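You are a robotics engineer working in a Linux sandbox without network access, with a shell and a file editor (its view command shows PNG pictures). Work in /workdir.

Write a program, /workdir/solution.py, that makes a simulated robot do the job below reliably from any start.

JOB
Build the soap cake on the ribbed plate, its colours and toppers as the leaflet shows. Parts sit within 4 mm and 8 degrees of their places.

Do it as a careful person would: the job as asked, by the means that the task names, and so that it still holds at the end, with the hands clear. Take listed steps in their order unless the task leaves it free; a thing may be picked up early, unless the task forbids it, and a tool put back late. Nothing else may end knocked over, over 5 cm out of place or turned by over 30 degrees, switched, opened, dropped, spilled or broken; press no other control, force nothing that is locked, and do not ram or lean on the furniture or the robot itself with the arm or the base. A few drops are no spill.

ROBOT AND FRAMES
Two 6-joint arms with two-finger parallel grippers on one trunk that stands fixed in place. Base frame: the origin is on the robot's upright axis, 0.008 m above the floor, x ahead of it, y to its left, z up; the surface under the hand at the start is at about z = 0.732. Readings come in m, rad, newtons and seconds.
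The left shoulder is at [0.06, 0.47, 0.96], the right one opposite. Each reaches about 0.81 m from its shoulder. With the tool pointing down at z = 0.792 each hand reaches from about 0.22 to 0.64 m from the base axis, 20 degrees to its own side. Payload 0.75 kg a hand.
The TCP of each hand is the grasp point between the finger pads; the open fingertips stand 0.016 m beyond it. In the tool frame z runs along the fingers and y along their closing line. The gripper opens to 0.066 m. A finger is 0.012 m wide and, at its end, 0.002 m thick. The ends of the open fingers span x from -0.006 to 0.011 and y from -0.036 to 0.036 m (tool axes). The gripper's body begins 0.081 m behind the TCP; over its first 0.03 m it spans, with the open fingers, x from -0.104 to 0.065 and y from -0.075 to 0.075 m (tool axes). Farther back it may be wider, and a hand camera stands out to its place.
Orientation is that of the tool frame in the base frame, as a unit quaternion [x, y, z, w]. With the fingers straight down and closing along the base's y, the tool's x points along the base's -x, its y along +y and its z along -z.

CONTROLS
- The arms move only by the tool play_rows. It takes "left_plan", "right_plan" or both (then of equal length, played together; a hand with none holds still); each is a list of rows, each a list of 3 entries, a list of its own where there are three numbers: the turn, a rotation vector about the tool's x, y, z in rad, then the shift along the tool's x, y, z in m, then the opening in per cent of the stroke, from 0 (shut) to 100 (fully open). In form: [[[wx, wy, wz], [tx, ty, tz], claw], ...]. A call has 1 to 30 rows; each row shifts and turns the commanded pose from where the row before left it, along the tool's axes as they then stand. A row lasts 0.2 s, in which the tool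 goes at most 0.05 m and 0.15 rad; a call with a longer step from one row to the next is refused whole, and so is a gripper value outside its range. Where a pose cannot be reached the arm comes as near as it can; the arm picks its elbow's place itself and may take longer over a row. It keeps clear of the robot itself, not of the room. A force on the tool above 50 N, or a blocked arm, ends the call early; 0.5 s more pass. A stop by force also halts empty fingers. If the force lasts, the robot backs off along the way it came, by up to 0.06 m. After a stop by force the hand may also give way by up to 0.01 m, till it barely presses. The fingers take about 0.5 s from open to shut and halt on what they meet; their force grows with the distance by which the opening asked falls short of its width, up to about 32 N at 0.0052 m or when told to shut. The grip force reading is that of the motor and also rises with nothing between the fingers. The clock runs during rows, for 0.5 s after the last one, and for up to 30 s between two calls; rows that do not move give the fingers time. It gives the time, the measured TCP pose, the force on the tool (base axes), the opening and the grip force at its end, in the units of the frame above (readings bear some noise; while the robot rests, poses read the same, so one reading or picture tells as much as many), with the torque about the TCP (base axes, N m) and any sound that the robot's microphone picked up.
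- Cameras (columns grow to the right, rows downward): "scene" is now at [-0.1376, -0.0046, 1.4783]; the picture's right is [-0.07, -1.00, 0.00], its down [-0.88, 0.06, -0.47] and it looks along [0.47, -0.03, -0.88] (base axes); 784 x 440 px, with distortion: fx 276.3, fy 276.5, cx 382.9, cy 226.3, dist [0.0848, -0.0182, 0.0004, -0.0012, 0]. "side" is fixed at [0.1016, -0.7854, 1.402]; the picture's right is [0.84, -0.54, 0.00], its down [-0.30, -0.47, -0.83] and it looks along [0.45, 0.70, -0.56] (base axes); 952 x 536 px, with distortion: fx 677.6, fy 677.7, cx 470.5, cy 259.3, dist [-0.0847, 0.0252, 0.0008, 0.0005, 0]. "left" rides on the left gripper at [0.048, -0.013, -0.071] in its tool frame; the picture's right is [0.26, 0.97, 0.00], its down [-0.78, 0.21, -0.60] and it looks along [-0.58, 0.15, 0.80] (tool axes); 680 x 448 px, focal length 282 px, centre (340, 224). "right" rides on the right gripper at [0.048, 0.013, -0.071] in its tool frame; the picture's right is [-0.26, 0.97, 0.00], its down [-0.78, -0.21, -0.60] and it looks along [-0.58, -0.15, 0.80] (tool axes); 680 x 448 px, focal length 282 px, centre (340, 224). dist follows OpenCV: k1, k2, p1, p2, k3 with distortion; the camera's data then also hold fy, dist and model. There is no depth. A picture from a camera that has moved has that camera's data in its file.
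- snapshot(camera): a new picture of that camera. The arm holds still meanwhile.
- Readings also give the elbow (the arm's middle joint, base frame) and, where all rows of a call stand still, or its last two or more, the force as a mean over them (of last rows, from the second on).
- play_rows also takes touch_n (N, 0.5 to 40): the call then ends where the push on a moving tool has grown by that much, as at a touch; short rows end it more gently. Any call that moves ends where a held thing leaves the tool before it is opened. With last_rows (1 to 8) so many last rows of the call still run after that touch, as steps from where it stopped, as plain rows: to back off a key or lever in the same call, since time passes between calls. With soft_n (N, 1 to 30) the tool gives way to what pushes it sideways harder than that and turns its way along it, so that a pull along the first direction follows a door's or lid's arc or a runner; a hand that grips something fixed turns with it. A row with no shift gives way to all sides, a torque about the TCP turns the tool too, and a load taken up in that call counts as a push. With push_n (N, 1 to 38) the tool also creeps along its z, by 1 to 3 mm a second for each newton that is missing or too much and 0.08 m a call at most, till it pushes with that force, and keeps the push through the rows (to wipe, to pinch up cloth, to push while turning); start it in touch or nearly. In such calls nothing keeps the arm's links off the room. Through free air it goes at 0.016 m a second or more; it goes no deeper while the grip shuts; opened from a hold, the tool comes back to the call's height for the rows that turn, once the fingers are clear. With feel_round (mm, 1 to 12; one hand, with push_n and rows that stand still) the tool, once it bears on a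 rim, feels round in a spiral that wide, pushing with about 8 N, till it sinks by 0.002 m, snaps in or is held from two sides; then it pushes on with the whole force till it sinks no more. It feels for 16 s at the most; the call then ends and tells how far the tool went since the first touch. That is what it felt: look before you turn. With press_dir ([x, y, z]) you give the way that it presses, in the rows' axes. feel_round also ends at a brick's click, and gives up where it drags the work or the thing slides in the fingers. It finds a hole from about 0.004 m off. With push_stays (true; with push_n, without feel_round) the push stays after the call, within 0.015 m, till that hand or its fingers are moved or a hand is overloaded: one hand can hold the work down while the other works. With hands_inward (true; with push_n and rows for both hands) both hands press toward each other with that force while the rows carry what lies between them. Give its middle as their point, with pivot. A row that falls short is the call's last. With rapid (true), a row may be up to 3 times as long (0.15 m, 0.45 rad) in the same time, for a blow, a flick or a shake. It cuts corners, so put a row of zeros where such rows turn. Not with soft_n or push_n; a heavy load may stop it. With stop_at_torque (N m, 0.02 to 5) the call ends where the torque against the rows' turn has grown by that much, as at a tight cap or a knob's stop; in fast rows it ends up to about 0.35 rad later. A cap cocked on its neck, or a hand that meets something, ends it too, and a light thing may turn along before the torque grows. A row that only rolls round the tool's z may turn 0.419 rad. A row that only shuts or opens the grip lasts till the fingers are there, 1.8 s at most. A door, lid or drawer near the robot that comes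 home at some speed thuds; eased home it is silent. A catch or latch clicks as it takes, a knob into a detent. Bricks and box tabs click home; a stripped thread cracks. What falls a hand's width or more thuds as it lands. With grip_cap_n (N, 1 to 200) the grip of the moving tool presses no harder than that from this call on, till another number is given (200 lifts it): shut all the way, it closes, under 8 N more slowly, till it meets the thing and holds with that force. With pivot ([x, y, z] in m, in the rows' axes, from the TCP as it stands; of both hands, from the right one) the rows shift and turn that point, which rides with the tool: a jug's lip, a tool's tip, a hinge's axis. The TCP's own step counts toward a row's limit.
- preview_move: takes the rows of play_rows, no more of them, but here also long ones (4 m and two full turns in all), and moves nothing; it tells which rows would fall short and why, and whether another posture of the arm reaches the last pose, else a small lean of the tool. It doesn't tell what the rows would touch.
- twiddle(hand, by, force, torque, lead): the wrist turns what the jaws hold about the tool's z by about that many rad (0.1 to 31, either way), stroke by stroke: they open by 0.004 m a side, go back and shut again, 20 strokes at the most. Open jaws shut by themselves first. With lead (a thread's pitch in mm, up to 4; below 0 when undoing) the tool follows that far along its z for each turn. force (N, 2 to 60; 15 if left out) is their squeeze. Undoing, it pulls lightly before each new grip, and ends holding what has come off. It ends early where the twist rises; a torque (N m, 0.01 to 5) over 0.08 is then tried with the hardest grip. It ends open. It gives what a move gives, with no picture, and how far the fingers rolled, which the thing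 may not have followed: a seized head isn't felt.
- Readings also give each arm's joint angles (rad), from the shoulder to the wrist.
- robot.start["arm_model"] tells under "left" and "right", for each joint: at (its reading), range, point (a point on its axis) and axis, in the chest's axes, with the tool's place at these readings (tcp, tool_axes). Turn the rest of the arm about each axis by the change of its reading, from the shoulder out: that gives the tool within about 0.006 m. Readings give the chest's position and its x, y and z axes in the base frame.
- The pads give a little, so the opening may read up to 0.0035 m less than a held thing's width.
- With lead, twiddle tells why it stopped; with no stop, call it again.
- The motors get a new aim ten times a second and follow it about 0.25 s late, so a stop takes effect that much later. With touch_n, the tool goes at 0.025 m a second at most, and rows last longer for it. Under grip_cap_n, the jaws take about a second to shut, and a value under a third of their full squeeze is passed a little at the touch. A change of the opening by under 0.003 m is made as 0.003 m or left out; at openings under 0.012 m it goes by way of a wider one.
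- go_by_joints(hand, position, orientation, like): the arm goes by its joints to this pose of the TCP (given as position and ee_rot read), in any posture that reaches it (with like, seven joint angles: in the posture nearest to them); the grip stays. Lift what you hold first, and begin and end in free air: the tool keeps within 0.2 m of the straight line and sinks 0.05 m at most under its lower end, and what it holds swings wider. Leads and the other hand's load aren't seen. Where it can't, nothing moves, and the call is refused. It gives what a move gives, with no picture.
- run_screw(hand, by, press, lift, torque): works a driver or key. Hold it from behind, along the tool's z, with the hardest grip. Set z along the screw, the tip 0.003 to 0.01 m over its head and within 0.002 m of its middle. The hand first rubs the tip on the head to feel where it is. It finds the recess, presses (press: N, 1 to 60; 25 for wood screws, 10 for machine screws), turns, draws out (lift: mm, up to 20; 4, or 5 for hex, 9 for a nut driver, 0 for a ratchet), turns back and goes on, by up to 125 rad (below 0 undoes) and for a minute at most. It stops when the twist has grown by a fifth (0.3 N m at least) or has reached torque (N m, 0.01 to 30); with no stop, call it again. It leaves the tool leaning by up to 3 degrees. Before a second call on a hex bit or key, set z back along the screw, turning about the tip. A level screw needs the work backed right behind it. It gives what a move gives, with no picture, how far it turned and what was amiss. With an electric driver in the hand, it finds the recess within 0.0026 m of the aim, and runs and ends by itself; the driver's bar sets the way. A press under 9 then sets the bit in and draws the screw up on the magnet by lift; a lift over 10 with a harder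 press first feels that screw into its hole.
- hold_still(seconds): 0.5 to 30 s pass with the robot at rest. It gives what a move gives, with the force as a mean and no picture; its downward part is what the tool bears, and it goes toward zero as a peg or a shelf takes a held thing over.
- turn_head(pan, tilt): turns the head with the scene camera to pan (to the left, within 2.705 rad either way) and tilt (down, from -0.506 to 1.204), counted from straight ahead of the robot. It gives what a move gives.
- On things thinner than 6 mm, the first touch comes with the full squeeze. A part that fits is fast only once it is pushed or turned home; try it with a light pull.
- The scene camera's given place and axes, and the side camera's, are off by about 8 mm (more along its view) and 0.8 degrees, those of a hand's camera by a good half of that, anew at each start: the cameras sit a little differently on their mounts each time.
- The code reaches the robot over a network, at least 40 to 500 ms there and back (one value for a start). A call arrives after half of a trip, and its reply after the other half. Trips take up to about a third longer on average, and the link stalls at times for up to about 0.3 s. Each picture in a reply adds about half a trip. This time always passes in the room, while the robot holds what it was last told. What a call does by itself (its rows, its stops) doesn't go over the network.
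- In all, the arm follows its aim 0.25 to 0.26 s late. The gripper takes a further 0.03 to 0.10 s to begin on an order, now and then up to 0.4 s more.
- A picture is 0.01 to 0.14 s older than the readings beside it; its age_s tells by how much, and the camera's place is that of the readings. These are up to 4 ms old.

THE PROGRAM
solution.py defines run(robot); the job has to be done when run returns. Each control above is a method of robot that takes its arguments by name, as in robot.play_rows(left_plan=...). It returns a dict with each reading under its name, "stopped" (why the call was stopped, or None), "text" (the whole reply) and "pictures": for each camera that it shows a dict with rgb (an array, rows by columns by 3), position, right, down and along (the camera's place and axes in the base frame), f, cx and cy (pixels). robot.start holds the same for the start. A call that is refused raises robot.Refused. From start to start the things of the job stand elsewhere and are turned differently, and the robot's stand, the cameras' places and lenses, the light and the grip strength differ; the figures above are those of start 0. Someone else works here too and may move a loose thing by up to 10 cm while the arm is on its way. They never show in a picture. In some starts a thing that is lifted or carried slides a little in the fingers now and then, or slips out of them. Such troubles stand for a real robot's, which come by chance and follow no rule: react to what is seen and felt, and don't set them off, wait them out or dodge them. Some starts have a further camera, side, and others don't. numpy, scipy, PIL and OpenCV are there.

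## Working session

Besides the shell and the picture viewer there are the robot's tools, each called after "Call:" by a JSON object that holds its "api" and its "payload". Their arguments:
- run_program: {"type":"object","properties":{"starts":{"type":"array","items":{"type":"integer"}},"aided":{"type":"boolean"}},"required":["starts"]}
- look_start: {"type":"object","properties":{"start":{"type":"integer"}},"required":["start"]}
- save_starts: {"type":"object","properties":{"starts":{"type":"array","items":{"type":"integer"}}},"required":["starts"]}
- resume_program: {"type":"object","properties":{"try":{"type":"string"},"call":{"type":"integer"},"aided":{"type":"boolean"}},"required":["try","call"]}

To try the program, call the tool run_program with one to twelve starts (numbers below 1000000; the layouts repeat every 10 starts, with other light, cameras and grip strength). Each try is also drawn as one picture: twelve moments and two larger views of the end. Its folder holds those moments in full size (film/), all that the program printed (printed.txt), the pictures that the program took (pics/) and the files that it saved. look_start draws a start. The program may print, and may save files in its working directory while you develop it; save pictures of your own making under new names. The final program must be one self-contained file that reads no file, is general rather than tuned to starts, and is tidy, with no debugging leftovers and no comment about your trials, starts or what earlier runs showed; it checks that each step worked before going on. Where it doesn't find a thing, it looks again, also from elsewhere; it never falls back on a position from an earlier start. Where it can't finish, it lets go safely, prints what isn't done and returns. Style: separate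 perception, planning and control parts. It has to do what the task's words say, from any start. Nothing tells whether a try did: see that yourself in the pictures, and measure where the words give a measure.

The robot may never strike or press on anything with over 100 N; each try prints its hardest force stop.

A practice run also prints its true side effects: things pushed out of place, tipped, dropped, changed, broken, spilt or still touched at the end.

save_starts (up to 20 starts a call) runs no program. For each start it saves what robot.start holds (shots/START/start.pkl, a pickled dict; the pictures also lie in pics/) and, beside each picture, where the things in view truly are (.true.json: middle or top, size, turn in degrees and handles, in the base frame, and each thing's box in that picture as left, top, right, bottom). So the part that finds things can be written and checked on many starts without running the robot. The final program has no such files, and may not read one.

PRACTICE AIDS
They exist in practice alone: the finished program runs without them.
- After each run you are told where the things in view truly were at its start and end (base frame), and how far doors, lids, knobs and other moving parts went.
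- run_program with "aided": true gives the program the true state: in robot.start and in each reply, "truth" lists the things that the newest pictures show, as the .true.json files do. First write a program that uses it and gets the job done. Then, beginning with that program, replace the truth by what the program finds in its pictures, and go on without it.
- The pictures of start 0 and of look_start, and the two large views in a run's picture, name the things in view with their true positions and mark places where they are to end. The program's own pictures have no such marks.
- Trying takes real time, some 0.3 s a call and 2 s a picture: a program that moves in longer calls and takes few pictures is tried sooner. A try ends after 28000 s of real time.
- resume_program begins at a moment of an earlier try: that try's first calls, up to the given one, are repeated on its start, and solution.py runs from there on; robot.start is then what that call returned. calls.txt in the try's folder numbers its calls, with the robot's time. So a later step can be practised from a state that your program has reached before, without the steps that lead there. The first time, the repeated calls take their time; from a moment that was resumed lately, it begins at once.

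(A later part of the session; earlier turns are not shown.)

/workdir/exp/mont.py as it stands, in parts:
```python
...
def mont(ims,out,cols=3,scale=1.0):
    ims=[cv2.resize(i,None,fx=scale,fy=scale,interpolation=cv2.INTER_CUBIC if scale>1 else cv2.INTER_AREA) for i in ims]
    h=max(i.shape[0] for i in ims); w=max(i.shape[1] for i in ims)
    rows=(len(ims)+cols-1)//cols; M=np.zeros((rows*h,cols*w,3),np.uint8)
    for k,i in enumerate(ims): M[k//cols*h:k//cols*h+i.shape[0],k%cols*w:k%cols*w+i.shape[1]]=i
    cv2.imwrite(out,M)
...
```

```bash
cd /workdir && cat exp/base.py && cat exp/vis0.py && cat exp/a3.py && cat exp/mont.py
```

```text
import numpy as np, time, pickle
from scipy.spatial.transform import Rotation as Rot
def rx(a):
    c,s=np.cos(a),np.sin(a); return np.array([[1,0,0],[0,c,-s],[0,s,c]])
def ry(a):
    c,s=np.cos(a),np.sin(a); return np.array([[c,0,s],[0,1,0],[-s,0,c]])
def rz(a):
    c,s=np.cos(a),np.sin(a); return np.array([[c,-s,0],[s,c,0],[0,0,1]])
DOWN=np.diag([-1.,1,-1])
FL=ry(np.pi/2)
UP=np.array([0.0597,0,0.3]); FORE=0.3; HAND=0.1998
def tool(psi,alpha,roll=0): return rz(psi)@ry(-alpha)@DOWN@rz(roll)
class Kin:
    def __init__(s,side):
        s.sh=np.array([0.06,0.47 if side=='left' else -0.47,0.96]); s.sg=np.array([-1,1,1,-1,1,-1.]) if side=='left' else np.ones(6)
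    def fk(s,q):
        q=q*s.sg
        R=rz(q[0])@ry(q[1]); p=s.sh+R@UP
        R=R@ry(q[2]-np.pi/2); p=p+R[:,0]*FORE
        R=R@rx(q[3])@ry(q[4])@rx(q[5]); p=p+R[:,0]*HAND
        return p,R@FL
    def ik(s,p,R):
        w=p-R[:,2]*HAND-s.sh
        q0=np.arctan2(w[1],w[0]); r=np.hypot(w[0],w[1]); D=np.linalg.norm(w); U=np.linalg.norm(UP)
        if D>U+FORE-0.002: raise ValueError('reach %s'%D)
        a=np.arccos((U*U+D*D-FORE**2)/(2*U*D)); b=np.arccos((FORE**2+D*D-U*U)/(2*FORE*D))
        t=np.arctan2(r,w[2]); q1=t-a-np.arctan2(UP[0],UP[2]); q2=t+b-q1
        M=(rz(q0)@ry(q1+q2-np.pi/2)).T@R@FL.T
        q4=np.arccos(np.clip(M[0,0],-1,1)); q3=np.arctan2(M[1,0],-M[2,0]); q5=np.arctan2(M[0,1],M[0,2])
        return np.array([q0,q1,q2,q3,q4,q5])*s.sg
LOG=[]
class Arm:
    def __init__(s,robot,side):
        s.r=robot; s.side=side; s.k=Kin(side); s.claw=100
        s.c=np.array(robot.start[side+'_joint angles'])[[0,1,3,4,5,6]]
        s.joints(s.c)
    def note(s,r,tag):
        s.q=np.array(r[s.side+'_joint angles'])[[0,1,3,4,5,6]]; s.p=np.array(r[s.side+'_position']); s.last=r
        if r['stopped']: print('STOP',r['stopped'])
        LOG.append(dict(tag=tag,side=s.side,c=s.c.copy(),q=s.q,p=s.p,quat=r[s.side+'_ee_rot'],f=r[s.side+'_force'],t=r[s.side+'_torque'],w=r[s.side+'_grip_width'],clock=r['clock'],chest=r['chest position']))
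    def joints(s,c):
        p,R=s.k.fk(c); s.c=c.copy()
        s.note(s.r.go_by_joints(hand=s.side,position=p.tolist(),orientation=Rot.from_matrix(R).as_quat().tolist(),like=np.insert(c,2,0).tolist()),'joints')
    def play(s,cs,tag='',**kw):
        for i in range(0,len(cs),30):
            rows=[]; p,R=s.k.fk(s.c)
            for c in cs[i:i+30]:
                p2,R2=s.k.fk(c); rows.append([Rot.from_matrix(R.T@R2).as_rotvec().tolist(),(R.T@(p2-p)).tolist(),s.claw]); p,R=p2,R2; s.c=c.copy()
            s.note(s.r.play_rows(**{s.side+'_plan':rows},**kw),tag)
    def to(s,c,tag='',n=None):
        if n is None: n=max(1,int(np.ceil(np.abs(c-s.c)@np.array([1.3,1.3,1,1,1,1])/0.1)))
        s.play([s.c+(c-s.c)*(i+1)/n for i in range(n)],tag)
    def line(s,p,R,tag='',**kw):
        p=np.array(p,float); p0,R0=s.k.fk(s.c); w=Rot.from_matrix(R0.T@R).as_rotvec()
        n=max(1,int(np.ceil(max(np.linalg.norm(p-p0)/0.03,np.linalg.norm(w)/0.12))))
        s.play([s.k.ik(p0+(p-p0)*(i+1)/n,R0@Rot.from_rotvec(w*(i+1)/n).as_matrix()) for i in range(n)],tag,**kw)
    def grip(s,v,**kw):
        s.claw=v; s.play([s.c],'grip',**kw)
    def snap(s,tag=''):
        r=s.r.snapshot(camera=s.side); LOG.append(dict(tag='pic '+tag,side=s.side,pic=r['pictures'][s.side],q=s.q,p=s.p,w=s.last[s.side+'_grip_width'],truth=r.get('truth')))
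def dump(): pickle.dump(LOG,open('log.pkl','wb'))
exec(open('/workdir/exp/base.py').read())
import cv2,sys
sys.path.insert(0,'/workdir/exp'); from mont import mont
from scipy.optimize import least_squares
np.set_printoptions(linewidth=200,suppress=True)
class V:
    def __init__(s,P):
        s.rgb=P['rgb']; s.im=cv2.GaussianBlur(P['rgb'].astype(np.float32),(0,0),0.7)
        s.R=Rot.from_matrix(np.column_stack([P['right'],P['down'],P['along']])).as_matrix(); s.t=np.array(P['position'],float)
        s.R0,s.t0=s.R.copy(),s.t.copy(); s.f=P['f']; s.c=np.array([P['cx'],P['cy']])-0.5
        dark=(s.im.max(2)<75)&(s.im.max(2)-s.im.min(2)<28)
        dark=cv2.morphologyEx(dark.astype(np.uint8),cv2.MORPH_OPEN,np.ones((3,3)))
        n,lab,st,_=cv2.connectedComponentsWithStats(dark)
        s.block=cv2.dilate(((st[:,4]>5000)&(np.arange(n)>0))[lab].astype(np.uint8),np.ones((9,9)))>0
    def proj(s,P,R=None,t=None):
        R=s.R if R is None else R; t=s.t if t is None else t
        Q=(P-t)@R; return Q[...,:2]/np.maximum(Q[...,2:],1e-3)*s.f+s.c
    def ok(s,uv,m=4):
        h,w=s.block.shape; k=(uv[:,0]>m)&(uv[:,0]<w-1-m)&(uv[:,1]>m)&(uv[:,1]<h-1-m)
        k[k]=~s.block[uv[k,1].round().astype(int),uv[k,0].round().astype(int)]; return k
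    def search(s,uv,n,rng,want=None):
        d=np.arange(-rng-1,rng+1.01,0.5); pts=(uv[:,None]+n[:,None]*d[:,None]).astype(np.float32)
        pr=cv2.remap(s.im,pts[...,0],pts[...,1],cv2.INTER_CUBIC,borderMode=cv2.BORDER_REPLICATE)
        G=pr[:,2:]-pr[:,:-2]; g=np.linalg.norm(G-0.5*G.mean(2,keepdims=True),axis=2); d=d[1:-1]
        sc=g[:,1:-1]*((g[:,1:-1]>=g[:,2:])&(g[:,1:-1]>=g[:,:-2]))*np.exp(-0.5*(d[1:-1]/rng)**2)
        if want is not None:
            f=want(pr); sc=np.sqrt(sc)*np.maximum(f[:,:-4]-f[:,4:],0)
        k=sc.argmax(1)+1; i=np.arange(len(uv)); a,b,c=g[i,k-1],g[i,k],g[i,k+1]
        return d[k]+0.25*(a-c)/np.minimum(a-2*b+c,-1e-6),(sc.max(1)>0)&(b>3)
def circle(r,z,n):
    a=(np.arange(n)+.5)*2*np.pi/n; e=np.column_stack([np.cos(a),np.sin(a),0*a]); return e*r+[0,0,z],e
Z=np.array([0,0,1.])
def plate(d):
    R,h1,h0,ri,ro,w,r0,h2,hl,he,rb=d; out=[]
    for r,z,se,sz,kind in((R,he,1,1,0),(rb,0,1,-1,0),(ro,h1,1,1,1),(ro,hl,1,-1,1),(ri,h1,-1,1,1),(ri,h0,-1,-1,1)):
        p,e=circle(r,z,96); out.append((p,e*se,0*e+Z*sz,np.full(96,kind)))
    for k in range(8):
        M=rz((k+.5)*np.pi/4); u=np.linspace(0.036,0.074,12)
        for sy in(1,-1):
            for z,sz in((h2,1),(h0,-1)):
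                p=np.column_stack([u,0*u+sy*w/2,0*u+z])@M.T; out.append((p,0*p+M[:,1]*sy,0*p+Z*sz,np.full(12,2)))
        for z,sz in((h2,1),(h0,-1)):
            p=np.array([[r0,0,z]])@M.T; out.append((p,0*p-M[:,0],0*p+Z*sz,np.full(1,2)))
    return [np.concatenate(x) for x in zip(*out)]
def visible(v,model,Ro,to,crease=False):
    P,A,B,K=model; c=Ro.T@(v.t-to); a=((c-P)*A).sum(1)>0; b=((c-P)*B).sum(1)>0
    W=P@Ro.T+to; uv=v.proj(W); k=((a|b) if crease else (a!=b))&v.ok(uv)&((W-v.t)@v.R[:,2]>0.02)
    T=v.proj(W+np.cross(A,B)@Ro.T*1e-4)-uv; n=np.column_stack([T[:,1],-T[:,0]]); n/=np.linalg.norm(n,axis=1)[:,None]+1e-12
    n*=np.sign(((v.proj(W+(A+B)@Ro.T*1e-4)-uv)*n).sum(1))[:,None]
    return np.nonzero(k)[0],uv[k],n[k]
blue=lambda p:(p[...,2]-p[...,0])/(p.sum(-1)+30)
def draw(v,uvs,k=2):
    im=cv2.resize(v.rgb[:,:,::-1],None,fx=k,fy=k,interpolation=cv2.INTER_CUBIC)
    for p in uvs: cv2.circle(im,tuple(int(x) for x in np.clip(((p+.5)*k-.5)*16,-1e6,1e6)),12,(0,0,255),-1,cv2.LINE_AA,4)
    return im[::-1,::-1]
exec(open('/workdir/exp/vis0.py').read())
A=pickle.load(open('runs/005_start0/log.pkl','rb')); B=pickle.load(open('runs/006_start0/log.pkl','rb'))
PP=[l for l in A if l['tag']=='pic plate']+[l for l in B if l['tag']=='pic rand'][:6]
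S=0.187/0.196; Ro=rz(np.radians(1)); to=np.array([0.512,-0.065,0.732])
D=np.array([98,15,8.4,82.5,86.6,2.6,32.5,14,9.4,8.4,98])/1000
vs=[V(l['pic']) for l in PP]
def mod(D):
    m=plate(D); m[0]=m[0]*S; return m
def meas(v,m,rng):
    i,uv,n=visible(v,m,Ro,to); n=n*np.where(m[3][i]==0,-1,1)[:,None]
    d,ok=v.search(uv,n,rng,blue); return i[ok],(uv+n*d[:,None])[ok],n[ok]
def coarse(v,m):
    b=cv2.GaussianBlur(blue(v.im),(0,0),2); white=(b<0.02)&(v.im.min(2)>110)
    best=None
    pin=np.vstack([circle(r*S,.008,40)[0] for r in(.01,.02,.05,.07,.093)]+[circle(.084*S,.014,40)[0],circle(.112*S,0,40)[0]])+to
    wt=np.r_[np.full(160,.25),np.ones(40),-np.ones(80)]
    for a in np.arange(-.14,.14,.01):
        for c in np.arange(-.14,.14,.01):
            R=v.R0@Rot.from_rotvec([a,c,0]).as_matrix(); uv=v.proj(pin,R); k=v.ok(uv); u=uv[k].round().astype(int)
            sc=((white[u[:,1],u[:,0]]-.5)*wt[k]).sum()
            if best is None or sc>best[0]: best=sc,R
    v.R=best[1]
def fit(v,m,ranges):
    for rng in ranges:
        i,uv,n=meas(v,m,rng); W=m[0][i]@Ro.T+to
        f=lambda x:((v.proj(W,v.R@Rot.from_rotvec(x[:3]).as_matrix(),v.t+x[3:])-uv)*n).sum(1)
        r=least_squares(f,np.zeros(6),loss='cauchy',f_scale=rng/6,x_scale=[1,1,1,.1,.1,.1]); v.R=v.R@Rot.from_rotvec(r.x[:3]).as_matrix(); v.t=v.t+r.x[3:]
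    return np.median(np.abs(r.fun))
if __name__=='__main__':
  for v in vs: coarse(v,mod(D)); fit(v,mod(D),(14,14,10,8,6))
  ex=np.zeros(3)
  for rng in(6,4,3,2,2):
    M=[meas(v,mod(D),rng) for v in vs]
    def f(x):
        m=mod(D+np.r_[0,0,x[:9]]); o=[]
        for j,(v,(i,uv,n)) in enumerate(zip(vs,M)):
            y=x[10+6*j:16+6*j]; p=v.proj(m[0][i]@Ro.T+to,v.R@Rot.from_rotvec(y[:3]).as_matrix(),v.t+y[3:])
            o.append(((p-uv)*n).sum(1))
        return np.concatenate(o)
    r=least_squares(f,np.zeros(10+6*len(vs)),loss='cauchy',f_scale=rng/6,x_scale=1e-3,max_nfev=15); x=r.x; D=D+np.r_[0,0,x[:9]]
    for j,v in enumerate(vs): y=x[10+6*j:16+6*j]; v.R=v.R@Rot.from_rotvec(y[:3]).as_matrix(); v.t=v.t+y[3:]
    print((D*1000).round(2),np.median(np.abs(r.fun)),v.c,v.f)
  for v in vs: print(np.degrees(Rot.from_matrix(v.R@v.R0.T).as_rotvec()).round(2),((v.t-v.t0)*1000).round(1))
  mont([draw(v,visible(v,mod(D),Ro,to)[1],2)[250:,100:1300] for v in vs[1:3]],'view/a.png',1)

  k=Kin('right'); X=np.array([[-0.256,0.96668,-0.00043],[-0.77485,-0.20547,-0.59782],[-0.57799,-0.1527,0.80163]]).T; tc=np.array([0.04895,0.01272,-0.07177])
  v0=vs[-1]; dR=v0.R@v0.R0.T; dt=v0.t-v0.t0; out=[]
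  g=np.radians(.1)
  for l in B:
    if 'pic' not in l: continue
    v=V(l['pic']); v.R=dR@v.R; v.t=v.t+dt; e=fit(v,mod(D),(8,4,2)); tcp=v.t-v.R@X.T@tc; tcp0=v.t0-v.R0@X.T@tc
    pj,Rj=k.fk(np.round(l['q']/g)*g)
    out.append(np.r_[np.degrees(Rot.from_matrix(v.R@v.R0.T).as_rotvec()),(tcp-tcp0)*1000,np.degrees(Rot.from_matrix(v.R@X.T@Rj.T).as_rotvec()),(tcp-pj)*1000,e])
  out=np.array(out); print(out[:48:2].round(2)); print(out[:48].std(0).round(2)); print(out[48:].std(0).round(2))
  im=cv2.imread('runs/005_start0/pics/081_right.png')[::-1,::-1][180:290,340:570]; cv2.imwrite('view/a.png',cv2.resize(im,None,fx=5,fy=5,interpolation=cv2.INTER_CUBIC))
import sys,cv2,numpy as np
def mont(ims,out,cols=3,scale=1.0):
    ims=[cv2.resize(i,None,fx=scale,fy=scale,interpolation=cv2.INTER_CUBIC if scale>1 else cv2.INTER_AREA) for i in ims]
    h=max(i.shape[0] for i in ims); w=max(i.shape[1] for i in ims)
    rows=(len(ims)+cols-1)//cols; M=np.zeros((rows*h,cols*w,3),np.uint8)
    for k,i in enumerate(ims): M[k//cols*h:k//cols*h+i.shape[0],k%cols*w:k%cols*w+i.shape[1]]=i
    cv2.imwrite(out,M)
if __name__=='__main__':
    ims=[]
    for f in sys.argv[4:]:
        im=cv2.imread(f)
        if f.endswith(('left.png','right.png')): im=im[::-1,::-1].copy()
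        cv2.putText(im,f.split('/')[-1],(5,im.shape[0]-8),0,0.6,(0,255,255),2); ims.append(im)
    mont(ims,sys.argv[1],int(sys.argv[2]),float(sys.argv[3]))
```

View /workdir/start0/pics/000_scene.png

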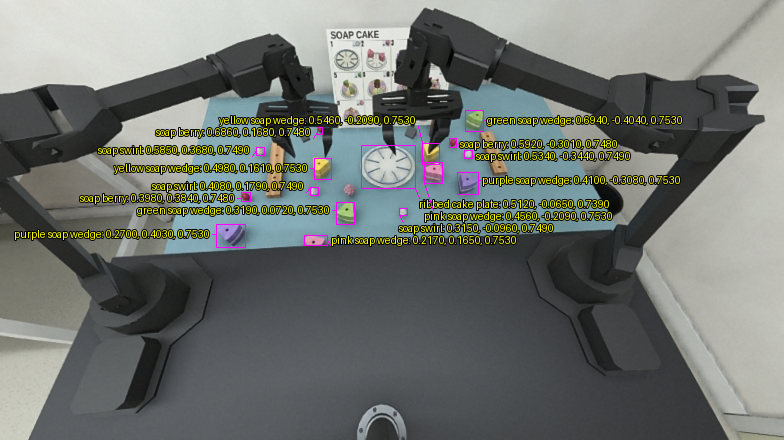

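```bash
cd /workdir && python3 -c "
import pickle
for f in ['runs/005_start0/log.pkl','runs/007_start0/log.pkl']:
    L=pickle.load(open(f,'rb'))
    print(f,[(i,l['tag'],l.get('side')) for i,l in enumerate(L) if 'pic' in l and 'plate' not in l['tag']])
"; ls runs/005_start0/pics; cat shots/0/pics/000_scene.true.json | head -50; cat exp/e3.py
```

```text
runs/005_start0/log.pkl [(10, 'pic finger', 'right'), (13, 'pic finger', 'right'), (16, 'pic finger', 'right'), (19, 'pic finger', 'right'), (22, 'pic finger', 'right'), (25, 'pic leaf', 'right'), (27, 'pic leaf', 'right'), (29, 'pic leaf', 'right'), (44, 'pic part', 'right'), (46, 'pic part', 'right'), (48, 'pic part', 'right'), (50, 'pic part', 'right'), (52, 'pic part', 'right'), (54, 'pic part', 'right'), (56, 'pic part', 'right'), (58, 'pic part', 'right'), (60, 'pic part', 'right'), (62, 'pic part', 'right'), (64, 'pic part', 'right'), (66, 'pic part', 'right')]
runs/007_start0/log.pkl [(11, 'pic finger', 'left'), (14, 'pic finger', 'left'), (17, 'pic finger', 'left'), (20, 'pic finger', 'left'), (75, 'pic rose', 'left'), (77, 'pic rose', 'left'), (79, 'pic rose', 'left'), (81, 'pic rose', 'left'), (84, 'pic rose', 'left'), (87, 'pic rose', 'left'), (89, 'pic rose', 'left'), (91, 'pic rose', 'left'), (93, 'pic rose', 'left'), (96, 'pic rose', 'left'), (99, 'pic berry', 'left'), (101, 'pic berry', 'left'), (103, 'pic berry', 'left'), (105, 'pic berry', 'left'), (107, 'pic berry', 'left'), (109, 'pic berry', 'left'), (111, 'pic berry', 'left'), (113, 'pic berry', 'left'), (117, 'pic berry', 'left'), (119, 'pic berry', 'left'), (121, 'pic swirl', 'left'), (123, 'pic swirl', 'left'), (126, 'pic swirl', 'left'), (128, 'pic swirl', 'left'), (131, 'pic swirl', 'left'), (133, 'pic swirl', 'left'), (135, 'pic swirl', 'left'),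 (137, 'pic swirl', 'left'), (140, 'pic swirl', 'left'), (143, 'pic swirl', 'left'), (149, 'pic finger', 'right'), (152, 'pic finger', 'right'), (155, 'pic finger', 'right'), (158, 'pic finger', 'right'), (211, 'pic wedge', 'right'), (213, 'pic wedge', 'right'), (215, 'pic wedge', 'right'), (217, 'pic wedge', 'right'), (219, 'pic wedge', 'right'), (221, 'pic wedge', 'right'), (223, 'pic wedge', 'right'), (226, 'pic wedge', 'right'), (228, 'pic wedge', 'right'), (232, 'pic wedge', 'right'), (235, 'pic swirl', 'right'), (237, 'pic swirl', 'right'), (239, 'pic swirl', 'right'), (241, 'pic swirl', 'right'), (243, 'pic swirl', 'right'), (245, 'pic swirl', 'right'), (248, 'pic swirl', 'right'), (250, 'pic swirl', 'right'), (252, 'pic swirl', 'right'), (254, 'pic swirl', 'right')]
000_left.json
000_left.png
000_right.json
000_right.png
000_scene.json
000_scene.png
000_side.json
000_side.png
013_scene.json
013_scene.png
018_right.json
018_right.png
022_right.json
022_right.png
025_right.json
025_right.png
029_right.json
029_right.png
032_right.json
032_right.png
036_right.json
036_right.png
039_right.json
039_right.png
041_right.json
041_right.png
043_right.json
043_right.png
046_right.json
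046_right.png
048_right.json
048_right.png
051_right.json
051_right.png
053_right.json
053_right.png
056_right.json
056_right.png
059_right.json
059_right.png
062_right.json
062_right.png
064_right.json
064_right.png
067_right.json
067_right.png
069_right.json
069_right.png
071_right.json
071_right.png
074_right.json
074_right.png
076_right.json
076_right.png
079_right.json
079_right.png
081_right.json
081_right.png
083_right.json
083_right.png
086_right.json
086_right.png
{"time_s": 0.0, "things": [{"name": "ribbed cake plate", "centre": [0.512, -0.065, 0.739], "size": [0.187, 0.187, 0.014], "yaw": -89.0, "tilt": 0, "foot_top_z": [0.732, 0.746], "box": [361, 145, 415, 188]}, {"name": "pink soap wedge", "centre": [0.456, -0.209, 0.753], "size": [0.05, 0.054, 0.043], "yaw": -86.0, "tilt": 0, "foot_top_z": [0.732, 0.775], "box": [424, 162, 442, 183]}, {"name": "soap swirl", "centre": [0.408, 0.179, 0.749], "size": [0.023, 0.023, 0.035], "yaw": 99.0, "tilt": 0, "foot_top_z": [0.732, 0.767], "box": [310, 187, 318, 195]}, {"name": "purple soap wedge", "centre": [0.27, 0.403, 0.753], "size": [0.05, 0.054, 0.043], "yaw": -117.0, "tilt": 0, "foot_top_z": [0.732, 0.775], "box": [216, 224, 245, 247]}, {"name": "soap berry", "centre": [0.686, 0.168, 0.748], "size": [0.023, 0.023, 0.032], "yaw": -88.0, "tilt": 0, "foot_top_z": [0.732, 0.763], "box": [317, 127, 322, 134]}, {"name": "yellow soap wedge", "centre": [0.546, -0.209, 0.753], "size": [0.05, 0.054, 0.043], "yaw": -150.0, "tilt": 0, "foot_top_z": [0.732, 0.775], "box": [422, 143, 439, 164]}, {"name": "soap swirl", "centre": [0.534, -0.344, 0.749], "size": [0.023, 0.023, 0.035], "yaw": -144.0, "tilt": 0, "foot_top_z": [0.732, 0.767], "box": [464, 150, 472, 158]}, {"name": "green soap wedge", "centre": [0.319, 0.072, 0.753], "size":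 [0.05, 0.054, 0.043], "yaw": 161.0, "tilt": 0, "foot_top_z": [0.732, 0.775], "box": [336, 202, 354, 224]}, {"name": "soap berry", "centre": [0.398, 0.384, 0.748], "size": [0.023, 0.023, 0.032], "yaw": -90.0, "tilt": 0, "foot_top_z": [0.732, 0.763], "box": [241, 192, 250, 201]}, {"name": "pink soap wedge", "centre": [0.217, 0.165, 0.753], "size": [0.05, 0.054, 0.043], "yaw": -130.0, "tilt": 0, "foot_top_z": [0.732, 0.775], "box": [304, 235, 327, 245]}, {"name": "soap swirl", "centre": [0.315, -0.096, 0.749], "size": [0.023, 0.023, 0.035], "yaw": -64.0, "tilt": 0, "foot_top_z": [0.732, 0.767], "box": [399, 208, 407, 215]}, {"name": "purple soap wedge", "centre": [0.41, -0.308, 0.753], "size": [0.05, 0.054, 0.043], "yaw": -160.0, "tilt": 0, "foot_top_z": [0.732, 0.775], "box": [457, 172, 478, 194]}, {"name": "soap berry", "centre": [0.592, -0.301, 0.748], "size": [0.023, 0.023, 0.032], "yaw": 157.0, "tilt": 0, "foot_top_z": [0.732, 0.763], "box": [449, 138, 456, 147]}, {"name": "yellow soap wedge", "centre": [0.498, 0.161, 0.753], "size": [0.05, 0.054, 0.043], "yaw": -19.0, "tilt": 0, "foot_top_z": [0.732, 0.775], "box": [314, 158, 331, 179]}, {"name": "soap swirl", "centre": [0.585, 0.368, 0.749], "size": [0.023, 0.023, 0.035], "yaw": 155.0, "tilt": 0, "foot_top_z": [0.732, 0.767], "box": [256, 147, 264, 155]}, {"name": "green soap wedge", "centre": [0.694, -0.404, 0.753], "size": [0.05, 0.054, 0.043], "yaw": 139.0, "tilt": 0, "foot_top_z": [0.732, 0.775], "box": [465, 110, 483, 131]}]}XC=np.array([[-0.256,0.96668,-0.00043],[-0.77485,-0.20547,-0.59782],[-0.57799,-0.1527,0.80163]]).T; TC=np.array([0.04895,0.01272,-0.07177])
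HP=np.array([[x,y*s,z] for x,y,z in((0,.036,.016),(.02,.075,-.05),(-.02,.075,-.05),(.065,.03,-.06),(-.104,.03,-.081),(-.104,.03,-.13),(0,0,-.2)) for s in(1,-1)])
def okq(q): return -1.7<q[1]<1.15 and .35<q[2]<2.7 and abs(q[3])<2.0 and .3<q[4]<2.0 and abs(q[5])<2.9
def safe(p,R,z):
    P=HP@R.T+p; return P[:,2].min()>z and P[:,0].max()<0.66 and P[:,0].min()>0.2
def views(a,rng,target,n,dist,zmin,al=(0,45),roll=3):
    out=[]; m=np.array([1,-1 if a.side=='left' else 1,1])
    for _ in range(20000):
        R=tool(rng.uniform(-np.pi,np.pi),np.radians(rng.uniform(*al)),rng.uniform(-roll,roll))
        ray=np.array([rng.uniform(-.45,-.2),-0.15*m[1],1]); ray/=np.linalg.norm(ray)
        p=target-R@(TC*m+ray*rng.uniform(*dist))
        try: q=a.k.ik(p,R); a.k.ik(p+[0,0,.05],R)
        except ValueError: continue
        if okq(q) and safe(p,R,zmin): out.append(q)
        if len(out)==n: break
    seq=[]; c=a.c
    while out:
        i=int(np.argmin([np.abs(q-c).sum() for q in out])); c=out.pop(i); seq.append(c)
    return seq
def go(a,q):
    up=np.array([0,-.22,0,0,0,0]); cs=[]; c=a.c
    for t in(a.c+up,q+up,q):
        n=max(2,int(np.ceil(np.abs(t-c)@np.array([1.6,1.6,1.2,1,1,1])/0.11))); cs+=[c+(t-c)*(i+1)/n for i in range(n)]; c=t
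    a.play(cs+[q],'go')
    if np.abs(a.c-a.q).max()>0.07: print('desync',a.c.round(2),a.q,[l for l in a.last['text'].split('\n') if not l.startswith(('left_','right_','chest','head','clock'))]); a.joints(q)
def run(robot):
    R=Arm(robot,'right'); L=Arm(robot,'left'); d=np.radians; rng=np.random.default_rng(1)
    T=robot.start['truth']; pl=np.array(T[0]['centre']); z0=T[0]['foot_top_z'][0]
    park={a:a.k.ik(np.array([0.25,0.62*s,1.0]),tool(0,0)) for a,s in((L,1),(R,-1))}
    for a in park: a.to(park[a])
    robot.turn_head(pan=0,tilt=0.85); LOG.append(dict(tag='scene',scene=robot.snapshot(camera='scene')['pictures']['scene'],truth=T))
    first=abs(pl[1]+0.065)<0.002
    for a in(L,R):
        a.to(a.k.ik(np.array([0.33,0.47*np.sign(a.k.sh[1]),0.86]),tool(0,0)))
        for v in(100,60,30,100): a.grip(v); a.grip(v); a.snap('finger')
        for q in views(a,rng,pl,22,(0.13,0.36),z0+0.075): go(a,q); a.snap('plate')
        if first:
            for name,t,dist,zz in ((('rose',[.41,.065,.755],(.125,.15),.055),('berry',[.398,.384,.75],(.11,.14),.043),('swirl',[.585,.368,.75],(.11,.14),.043)) if a is L else (('wedge',[.41,-.308,.76],(.125,.16),.06),('swirl',[.534,-.344,.75],(.115,.14),.05))):
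                for q in views(a,rng,np.array(t),10,dist,z0+zz,(0,55),.4): go(a,q); a.snap(name)
        go(a,park[a])
    if first:
        for r in(0,45,90,135,180):
            R.to(R.k.ik(np.array([0.36,-0.38,1.0]),tool(d(-32.7+r),0))); R.grip(100); LOG.append(dict(tag='side',scene=robot.snapshot(camera='side')['pictures']['side'],q=R.q))
    dump()
```

```bash
cd /workdir && cat > exp/m1.py <<'E'
import pickle,sys,cv2,numpy as np
sys.path.insert(0,'exp'); from mont import mont
L=pickle.load(open('runs/005_start0/log.pkl','rb'))
mont([l['pic']['rgb'][::-1,::-1,::-1] for l in L if l['tag']=='pic part'],'view/a.png',3,0.9)
mont([l['pic']['rgb'][::-1,::-1,::-1] for l in L if l['tag']=='pic leaf'][:2],'view/b.png',2,1.4)
E
python3 exp/m1.py
```

```text
(no output)
```

View /workdir/view/a.png

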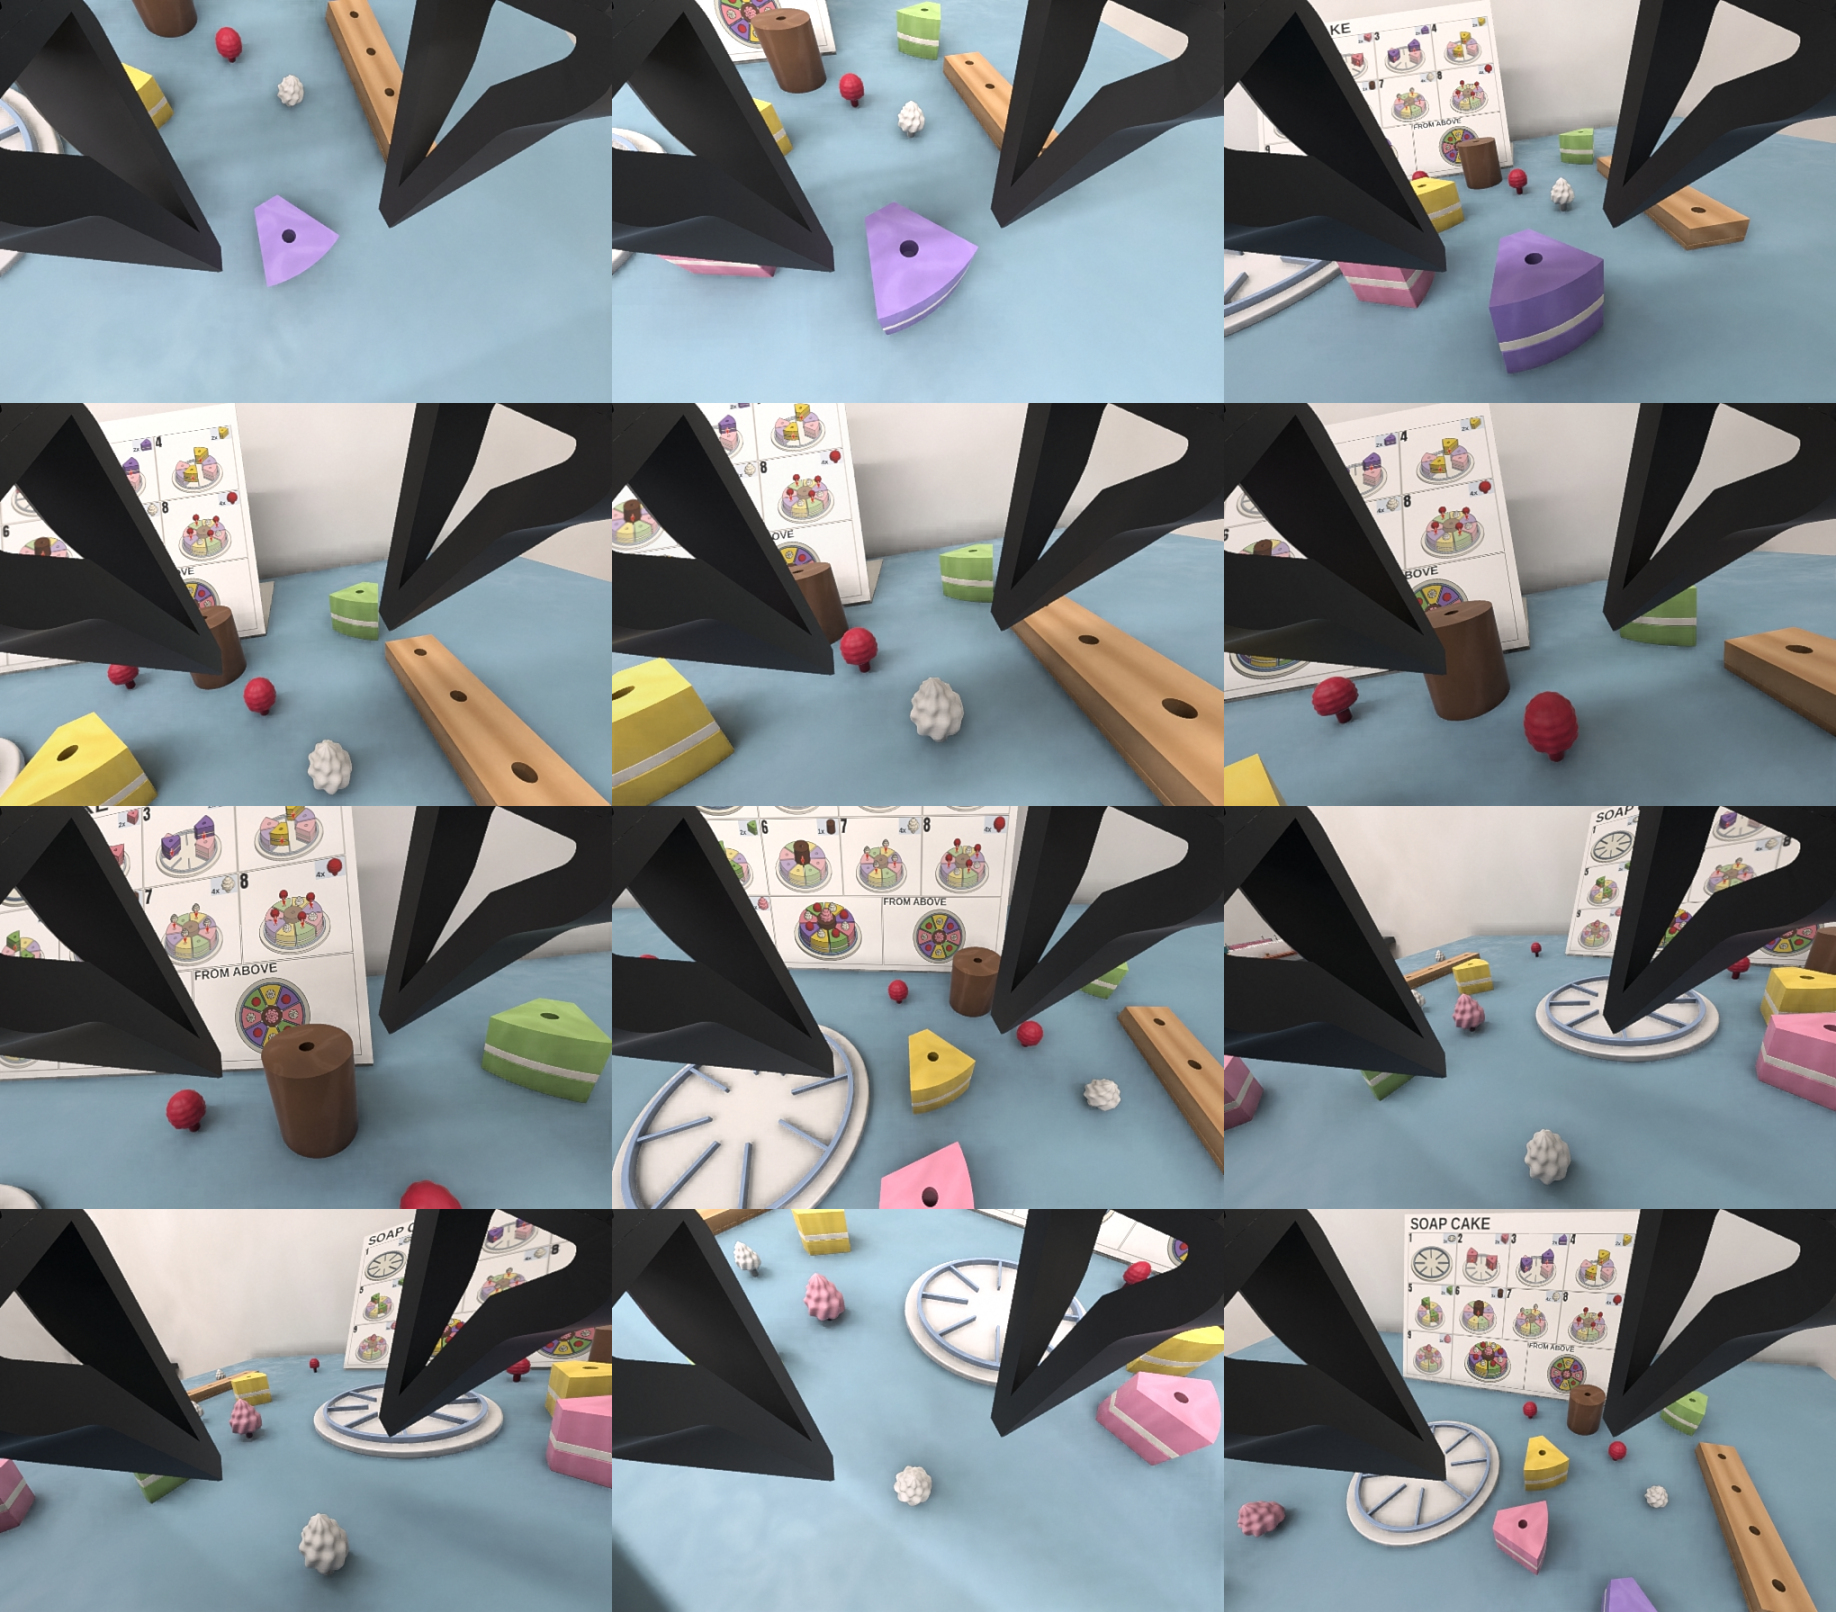

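View /workdir/view/b.png

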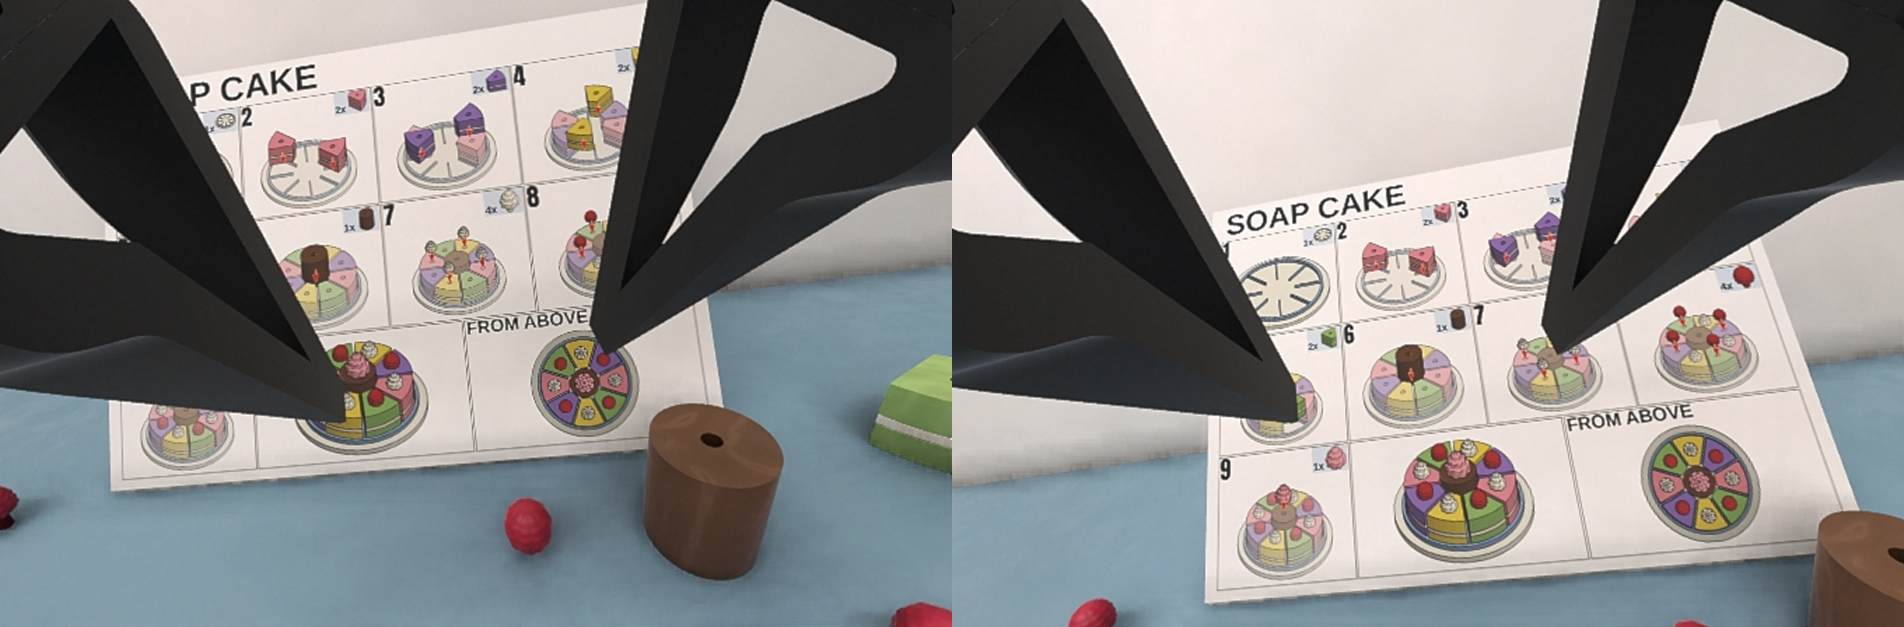

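```bash
cd /workdir && cat > exp/m1.py <<'E'
import pickle,sys,cv2,numpy as np
sys.path.insert(0,'exp'); from mont import mont
L=pickle.load(open('runs/007_start0/log.pkl','rb'))
T={('rose','left'):[.41,.065,.755],('swirl','left'):[.585,.368,.75],('swirl','right'):[.534,-.344,.75]}
ims=[]
for l in L:
    k=(l['tag'][4:],l.get('side'))
    if k in T:
        P=l['pic']; R=np.column_stack([P['right'],P['down'],P['along']]); Q=(np.array(T[k])-P['position'])@R; u=(Q[:2]/Q[2]*282+[340,224])
        ims.append(cv2.getRectSubPix(P['rgb'],(130,130),tuple(u))[::-1,::-1,::-1])
mont(ims,'view/a.png',10,1.5)
E
python3 exp/m1.py; cat exp/a6.py; cat exp/e2.py
```

```text
exec(open('/workdir/exp/a5.py').read().split("if __name__=='__main__':\n  out")[0])
out=pickle.load(open('exp/views.pkl','rb'))
names=['off','comp','sign','mount','base','scale','gain','intr']; sizes=[6,6,6,6,6,1,6,4]; idx=dict(zip(names,np.split(np.arange(sum(sizes)),np.cumsum(sizes)[:-1])))
sig=np.concatenate([[.03]*6,[.01,.005,.01,.03,.03,.05],[.005]*6,[.01]*3+[.004]*3,[.01]*3+[.003]*3,[.01],[.01]*6,[.02]*4])
def lin(v,side):
    k=Kin(side); A,P,tau=chain(k,v['q']); J=np.vstack([A.T,np.cross(A,v['t0']-P).T]); R0=v['R0']; O=np.zeros((3,3))
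    sk=lambda a:np.cross(np.eye(3),a)
    G=np.hstack([J,J*tau,J*np.tanh(tau/.05),np.block([[R0,O],[O,R0]]),np.block([[np.eye(3),O],[-sk(v['t0']-k.sh),np.eye(3)]]),np.r_[0,0,0,-(v['t']-v['to'])][:,None],J*(v['q']*k.sg-[0,.5,1.2,0,1,0])])
    def f(x):
        Q=(v['W']-v['t']-x[3:6])@(Rot.from_rotvec(x[:3]).as_matrix()@v['R']); u=Q[:,:2]/Q[:,2:]
        return (((u*(1+x[6]+x[9]*(u*u).sum(1)[:,None])+x[7:9])*282.1+[339.5,223.5]-v['uv'])*v['n']).sum(1)
    r=f(np.zeros(10)); H=np.array([(f(e*1e-6)-r)/1e-6 for e in np.eye(10)]).T; w=1/np.sqrt(1+(r/.33)**2)/0.5
    y=np.r_[Rot.from_matrix(v['R']@R0.T).as_rotvec(),v['t']-v['t0']]
    return np.hstack([H[:,:6]@G,H[:,6:]])*w[:,None],(H[:,:6]@y-r)*w,G,y,((r*w)**2).sum()
for key,vs in out.items():
    L=[lin(v,key[1]) for v in vs]; M=np.vstack([l[0] for l in L]); b=np.concatenate([l[1] for l in L]); base=sum(l[4] for l in L)
    Y=np.array([l[3] for l in L]); print(key,len(vs),'raw deg',np.degrees(np.linalg.norm(Y[:,:3],axis=1)).mean().round(1),'mm',(np.linalg.norm(Y[:,3:],axis=1).mean()*1e3).round(1),'base',base.round())
    for use in(['off','mount','scale'],['off','mount','scale','comp'],['off','mount','scale','comp','base'],['off','mount','scale','comp','base','sign'],['off','mount','scale','comp','base','gain'],names):
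        I=np.concatenate([idx[u] for u in use]); x=np.zeros(len(sig)); x[I]=np.linalg.solve(M[:,I].T@M[:,I]+np.diag(sig[I]**-2),M[:,I].T@b)
        E=np.array([l[3]-l[2]@x[:-4] for l in L]); print('   ',use[3:],(((M@x-b)**2).sum()-base).round(),np.degrees(np.median(np.linalg.norm(E[:,:3],axis=1))).round(2),(np.median(np.linalg.norm(E[:,3:],axis=1))*1e3).round(2))
    print('     ',' '.join(f'{n}{(x[idx[n]]*1e3).round(0).astype(int).tolist()}' for n in names))
def run(robot):
    R=Arm(robot,'right'); L=Arm(robot,'left'); d=np.radians
    L.to(L.k.ik(np.array([0.25,0.62,1.0]),tool(0,0)))
    R.line([0.5,-0.08,0.95],tool(d(40),d(20)))
    R.line([0.5,-0.08,0.84],tool(d(40),d(20)))
    c0=R.c.copy()
    step=np.array([0.001,0.002,0.002,0.002,0.002,0.002])
    for sg,n in ((1,16),(-1,32)):
        for i in range(n): R.to(R.c+sg*step,'stair'); R.snap('stair')
    rng=np.random.default_rng(0)
    for i in range(30):
        R.to(c0+rng.uniform(-1,1,6)*np.array([.04,.04,.06,.06,.06,.06]),'rand',n=int(rng.integers(3,12))); 
        R.to(R.c,'wait'); R.snap('rand')
    dump()
```

View /workdir/view/a.png

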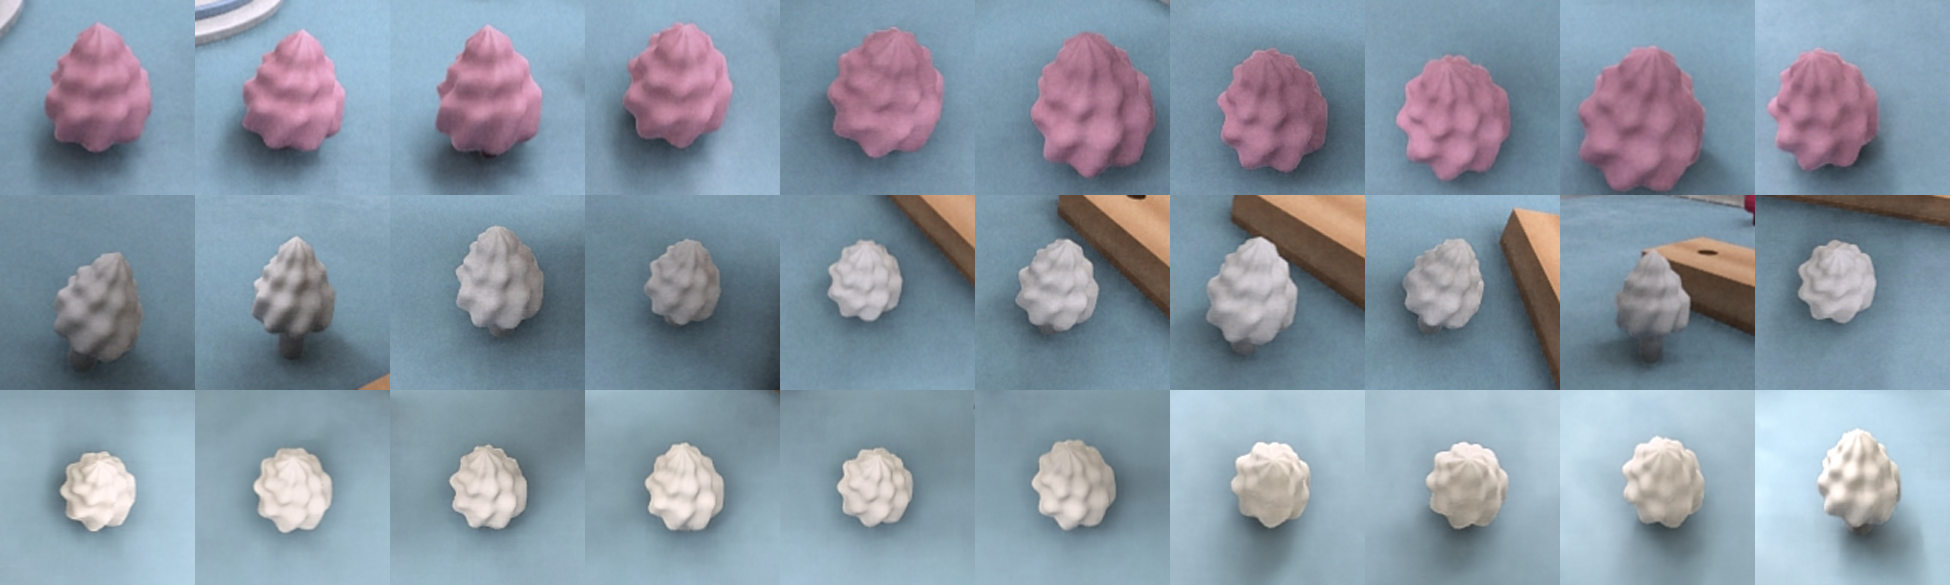

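```bash
cd /workdir && cat > exp/m2.py <<'E'
import pickle,sys,cv2,numpy as np
sys.path.insert(0,'exp'); from mont import mont
ims=[]
for s in (0,3,7):
    L=pickle.load(open(f'runs/007_start{s}/log.pkl','rb'))
    P=[l for l in L if l['tag']=='scene'][0]['scene']; print({k:v for k,v in P.items() if k!='rgb'})
    ims.append(P['rgb'][60:330,130:660,::-1])
mont(ims,'view/a.png',1,2)
E
python3 exp/m2.py; cat exp/a5.py | head -30
```

```text
{'position': array([-1.2200e-01,  1.0000e-04,  1.4959e+00]), 'right': array([ 6.e-04, -1.e+00,  0.e+00]), 'down': array([-7.518e-01, -5.000e-04, -6.593e-01]), 'along': array([ 6.593e-01,  4.000e-04, -7.518e-01]), 'f': 276.3, 'cx': 382.9, 'cy': 226.3, 'fy': 276.5, 'dist': array([ 0.0848, -0.0182,  0.0004, -0.0012,  0.    ]), 'model': 'radial', 'age_s': 0.026}
{'position': array([-1.2180e-01, -2.0000e-04,  1.4961e+00]), 'right': array([-0.0016, -1.    ,  0.    ]), 'down': array([-0.7506,  0.0012, -0.6608]), 'along': array([ 0.6608, -0.001 , -0.7506]), 'f': 360.3, 'cx': 382.9, 'cy': 226.3, 'fy': 360.6, 'dist': array([ 0.0848, -0.0182,  0.0004, -0.0012,  0.    ]), 'model': 'radial', 'age_s': 0.021}
{'position': array([-1.2180e-01, -1.0000e-04,  1.4961e+00]), 'right': array([-0.0011, -1.    ,  0.    ]), 'down': array([-0.7502,  0.0008, -0.6612]), 'along': array([ 6.612e-01, -7.000e-04, -7.502e-01]), 'f': 319.3, 'cx': 382.9, 'cy': 226.3, 'fy': 319.5, 'dist': array([ 0.0848, -0.0182,  0.0004, -0.0012,  0.    ]), 'model': 'radial', 'age_s': 0.09}
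import os; os.environ['OMP_NUM_THREADS']='1'; os.environ['OPENBLAS_NUM_THREADS']='1'
src=open('/workdir/exp/a3.py').read().split("if __name__")[0]
exec(open('/workdir/exp/vis0.py').read()); exec(src[src.index('def mod'):])
UP=np.array([0.05971,0,0.29991]); FORE=.29993; HAND=.19995
XC=Rot.from_matrix(np.array([[-0.256,0.96668,-0.00043],[-0.77485,-0.20547,-0.59782],[-0.57799,-0.1527,0.80163]]).T).as_matrix(); TC=np.array([0.04895,0.01272,-0.07177])
MY=np.diag([1,-1,1.]); MOUNT={'right':(XC,TC),'left':(MY@XC@np.diag([-1,1,1.]),MY@TC)}
D=np.array([98,15,8.9,81.9,86.3,2.65,32.3,14.45,8.9,8,97.65])/1000
def meas(v,m,rng):
    i,uv,n=visible(v,m,Ro,to); n=n*np.where(m[3][i]==0,-1,1)[:,None]
    ray=Ro.T@(v.t-to)-m[0][i]; ray/=np.linalg.norm(ray,axis=1)[:,None]
    good=np.maximum((ray*m[1][i]).sum(1),(ray*m[2][i]).sum(1))>0.25
    d,ok=v.search(uv,n,rng,blue); ok&=good; return i[ok],(uv+n*d[:,None])[ok],n[ok]
def chain(k,q):
    q=q*k.sg; A=[];P=[]; R=rz(q[0]); p=k.sh+[0,0,.0004]
    A+=[Z,R[:,1]];P+=[p,p]; R=R@ry(q[1]); e=p+R@UP; A.append(R[:,1]);P.append(e); R=R@ry(q[2]-np.pi/2); w=e+R[:,0]*FORE
    A.append(R[:,0]);P.append(w); R=R@rx(q[3]); A.append(R[:,1]);P.append(w); R=R@ry(q[4]); A.append(R[:,0]);P.append(w); R=R@rx(q[5])@FL
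    A=np.array(A);P=np.array(P)
    ms=[(1,.79,p+(e-p)*.7),(2,.32,e+(w-e)*.35),(3,.41,e+(w-e)*.84),(4,.115,w+R[:,2]*.047),(5,.62,w+R@[-.015,0,.105])]
    tau=np.array([sum(m*np.cross(c-P[j],-9.81*Z)@A[j] for l,m,c in ms if l>=j) for j in range(6)])
    return A,P,tau
if __name__=='__main__':
  out={}
  for st in(0,3,7):
    LG=pickle.load(open(f'runs/007_start{st}/log.pkl','rb')); T=[l for l in LG if l['tag']=='scene'][0]['truth'][0]
    S=T['size'][0]/.196; Ro=rz(np.radians(T['yaw'])); to=np.r_[T['centre'][:2],T['foot_top_z'][0]]; m=mod(D)
    for side in('left','right'):
        k=Kin(side); X,tc=MOUNT[side]; vs=[]
        for l in LG:
            if l['tag']!='pic plate' or l['side']!=side: continue
            v=V(l['pic']); coarse(v,m); e=fit(v,m,(12,10,8,6,4,3,2)); i,uv,n=meas(v,m,2)
```

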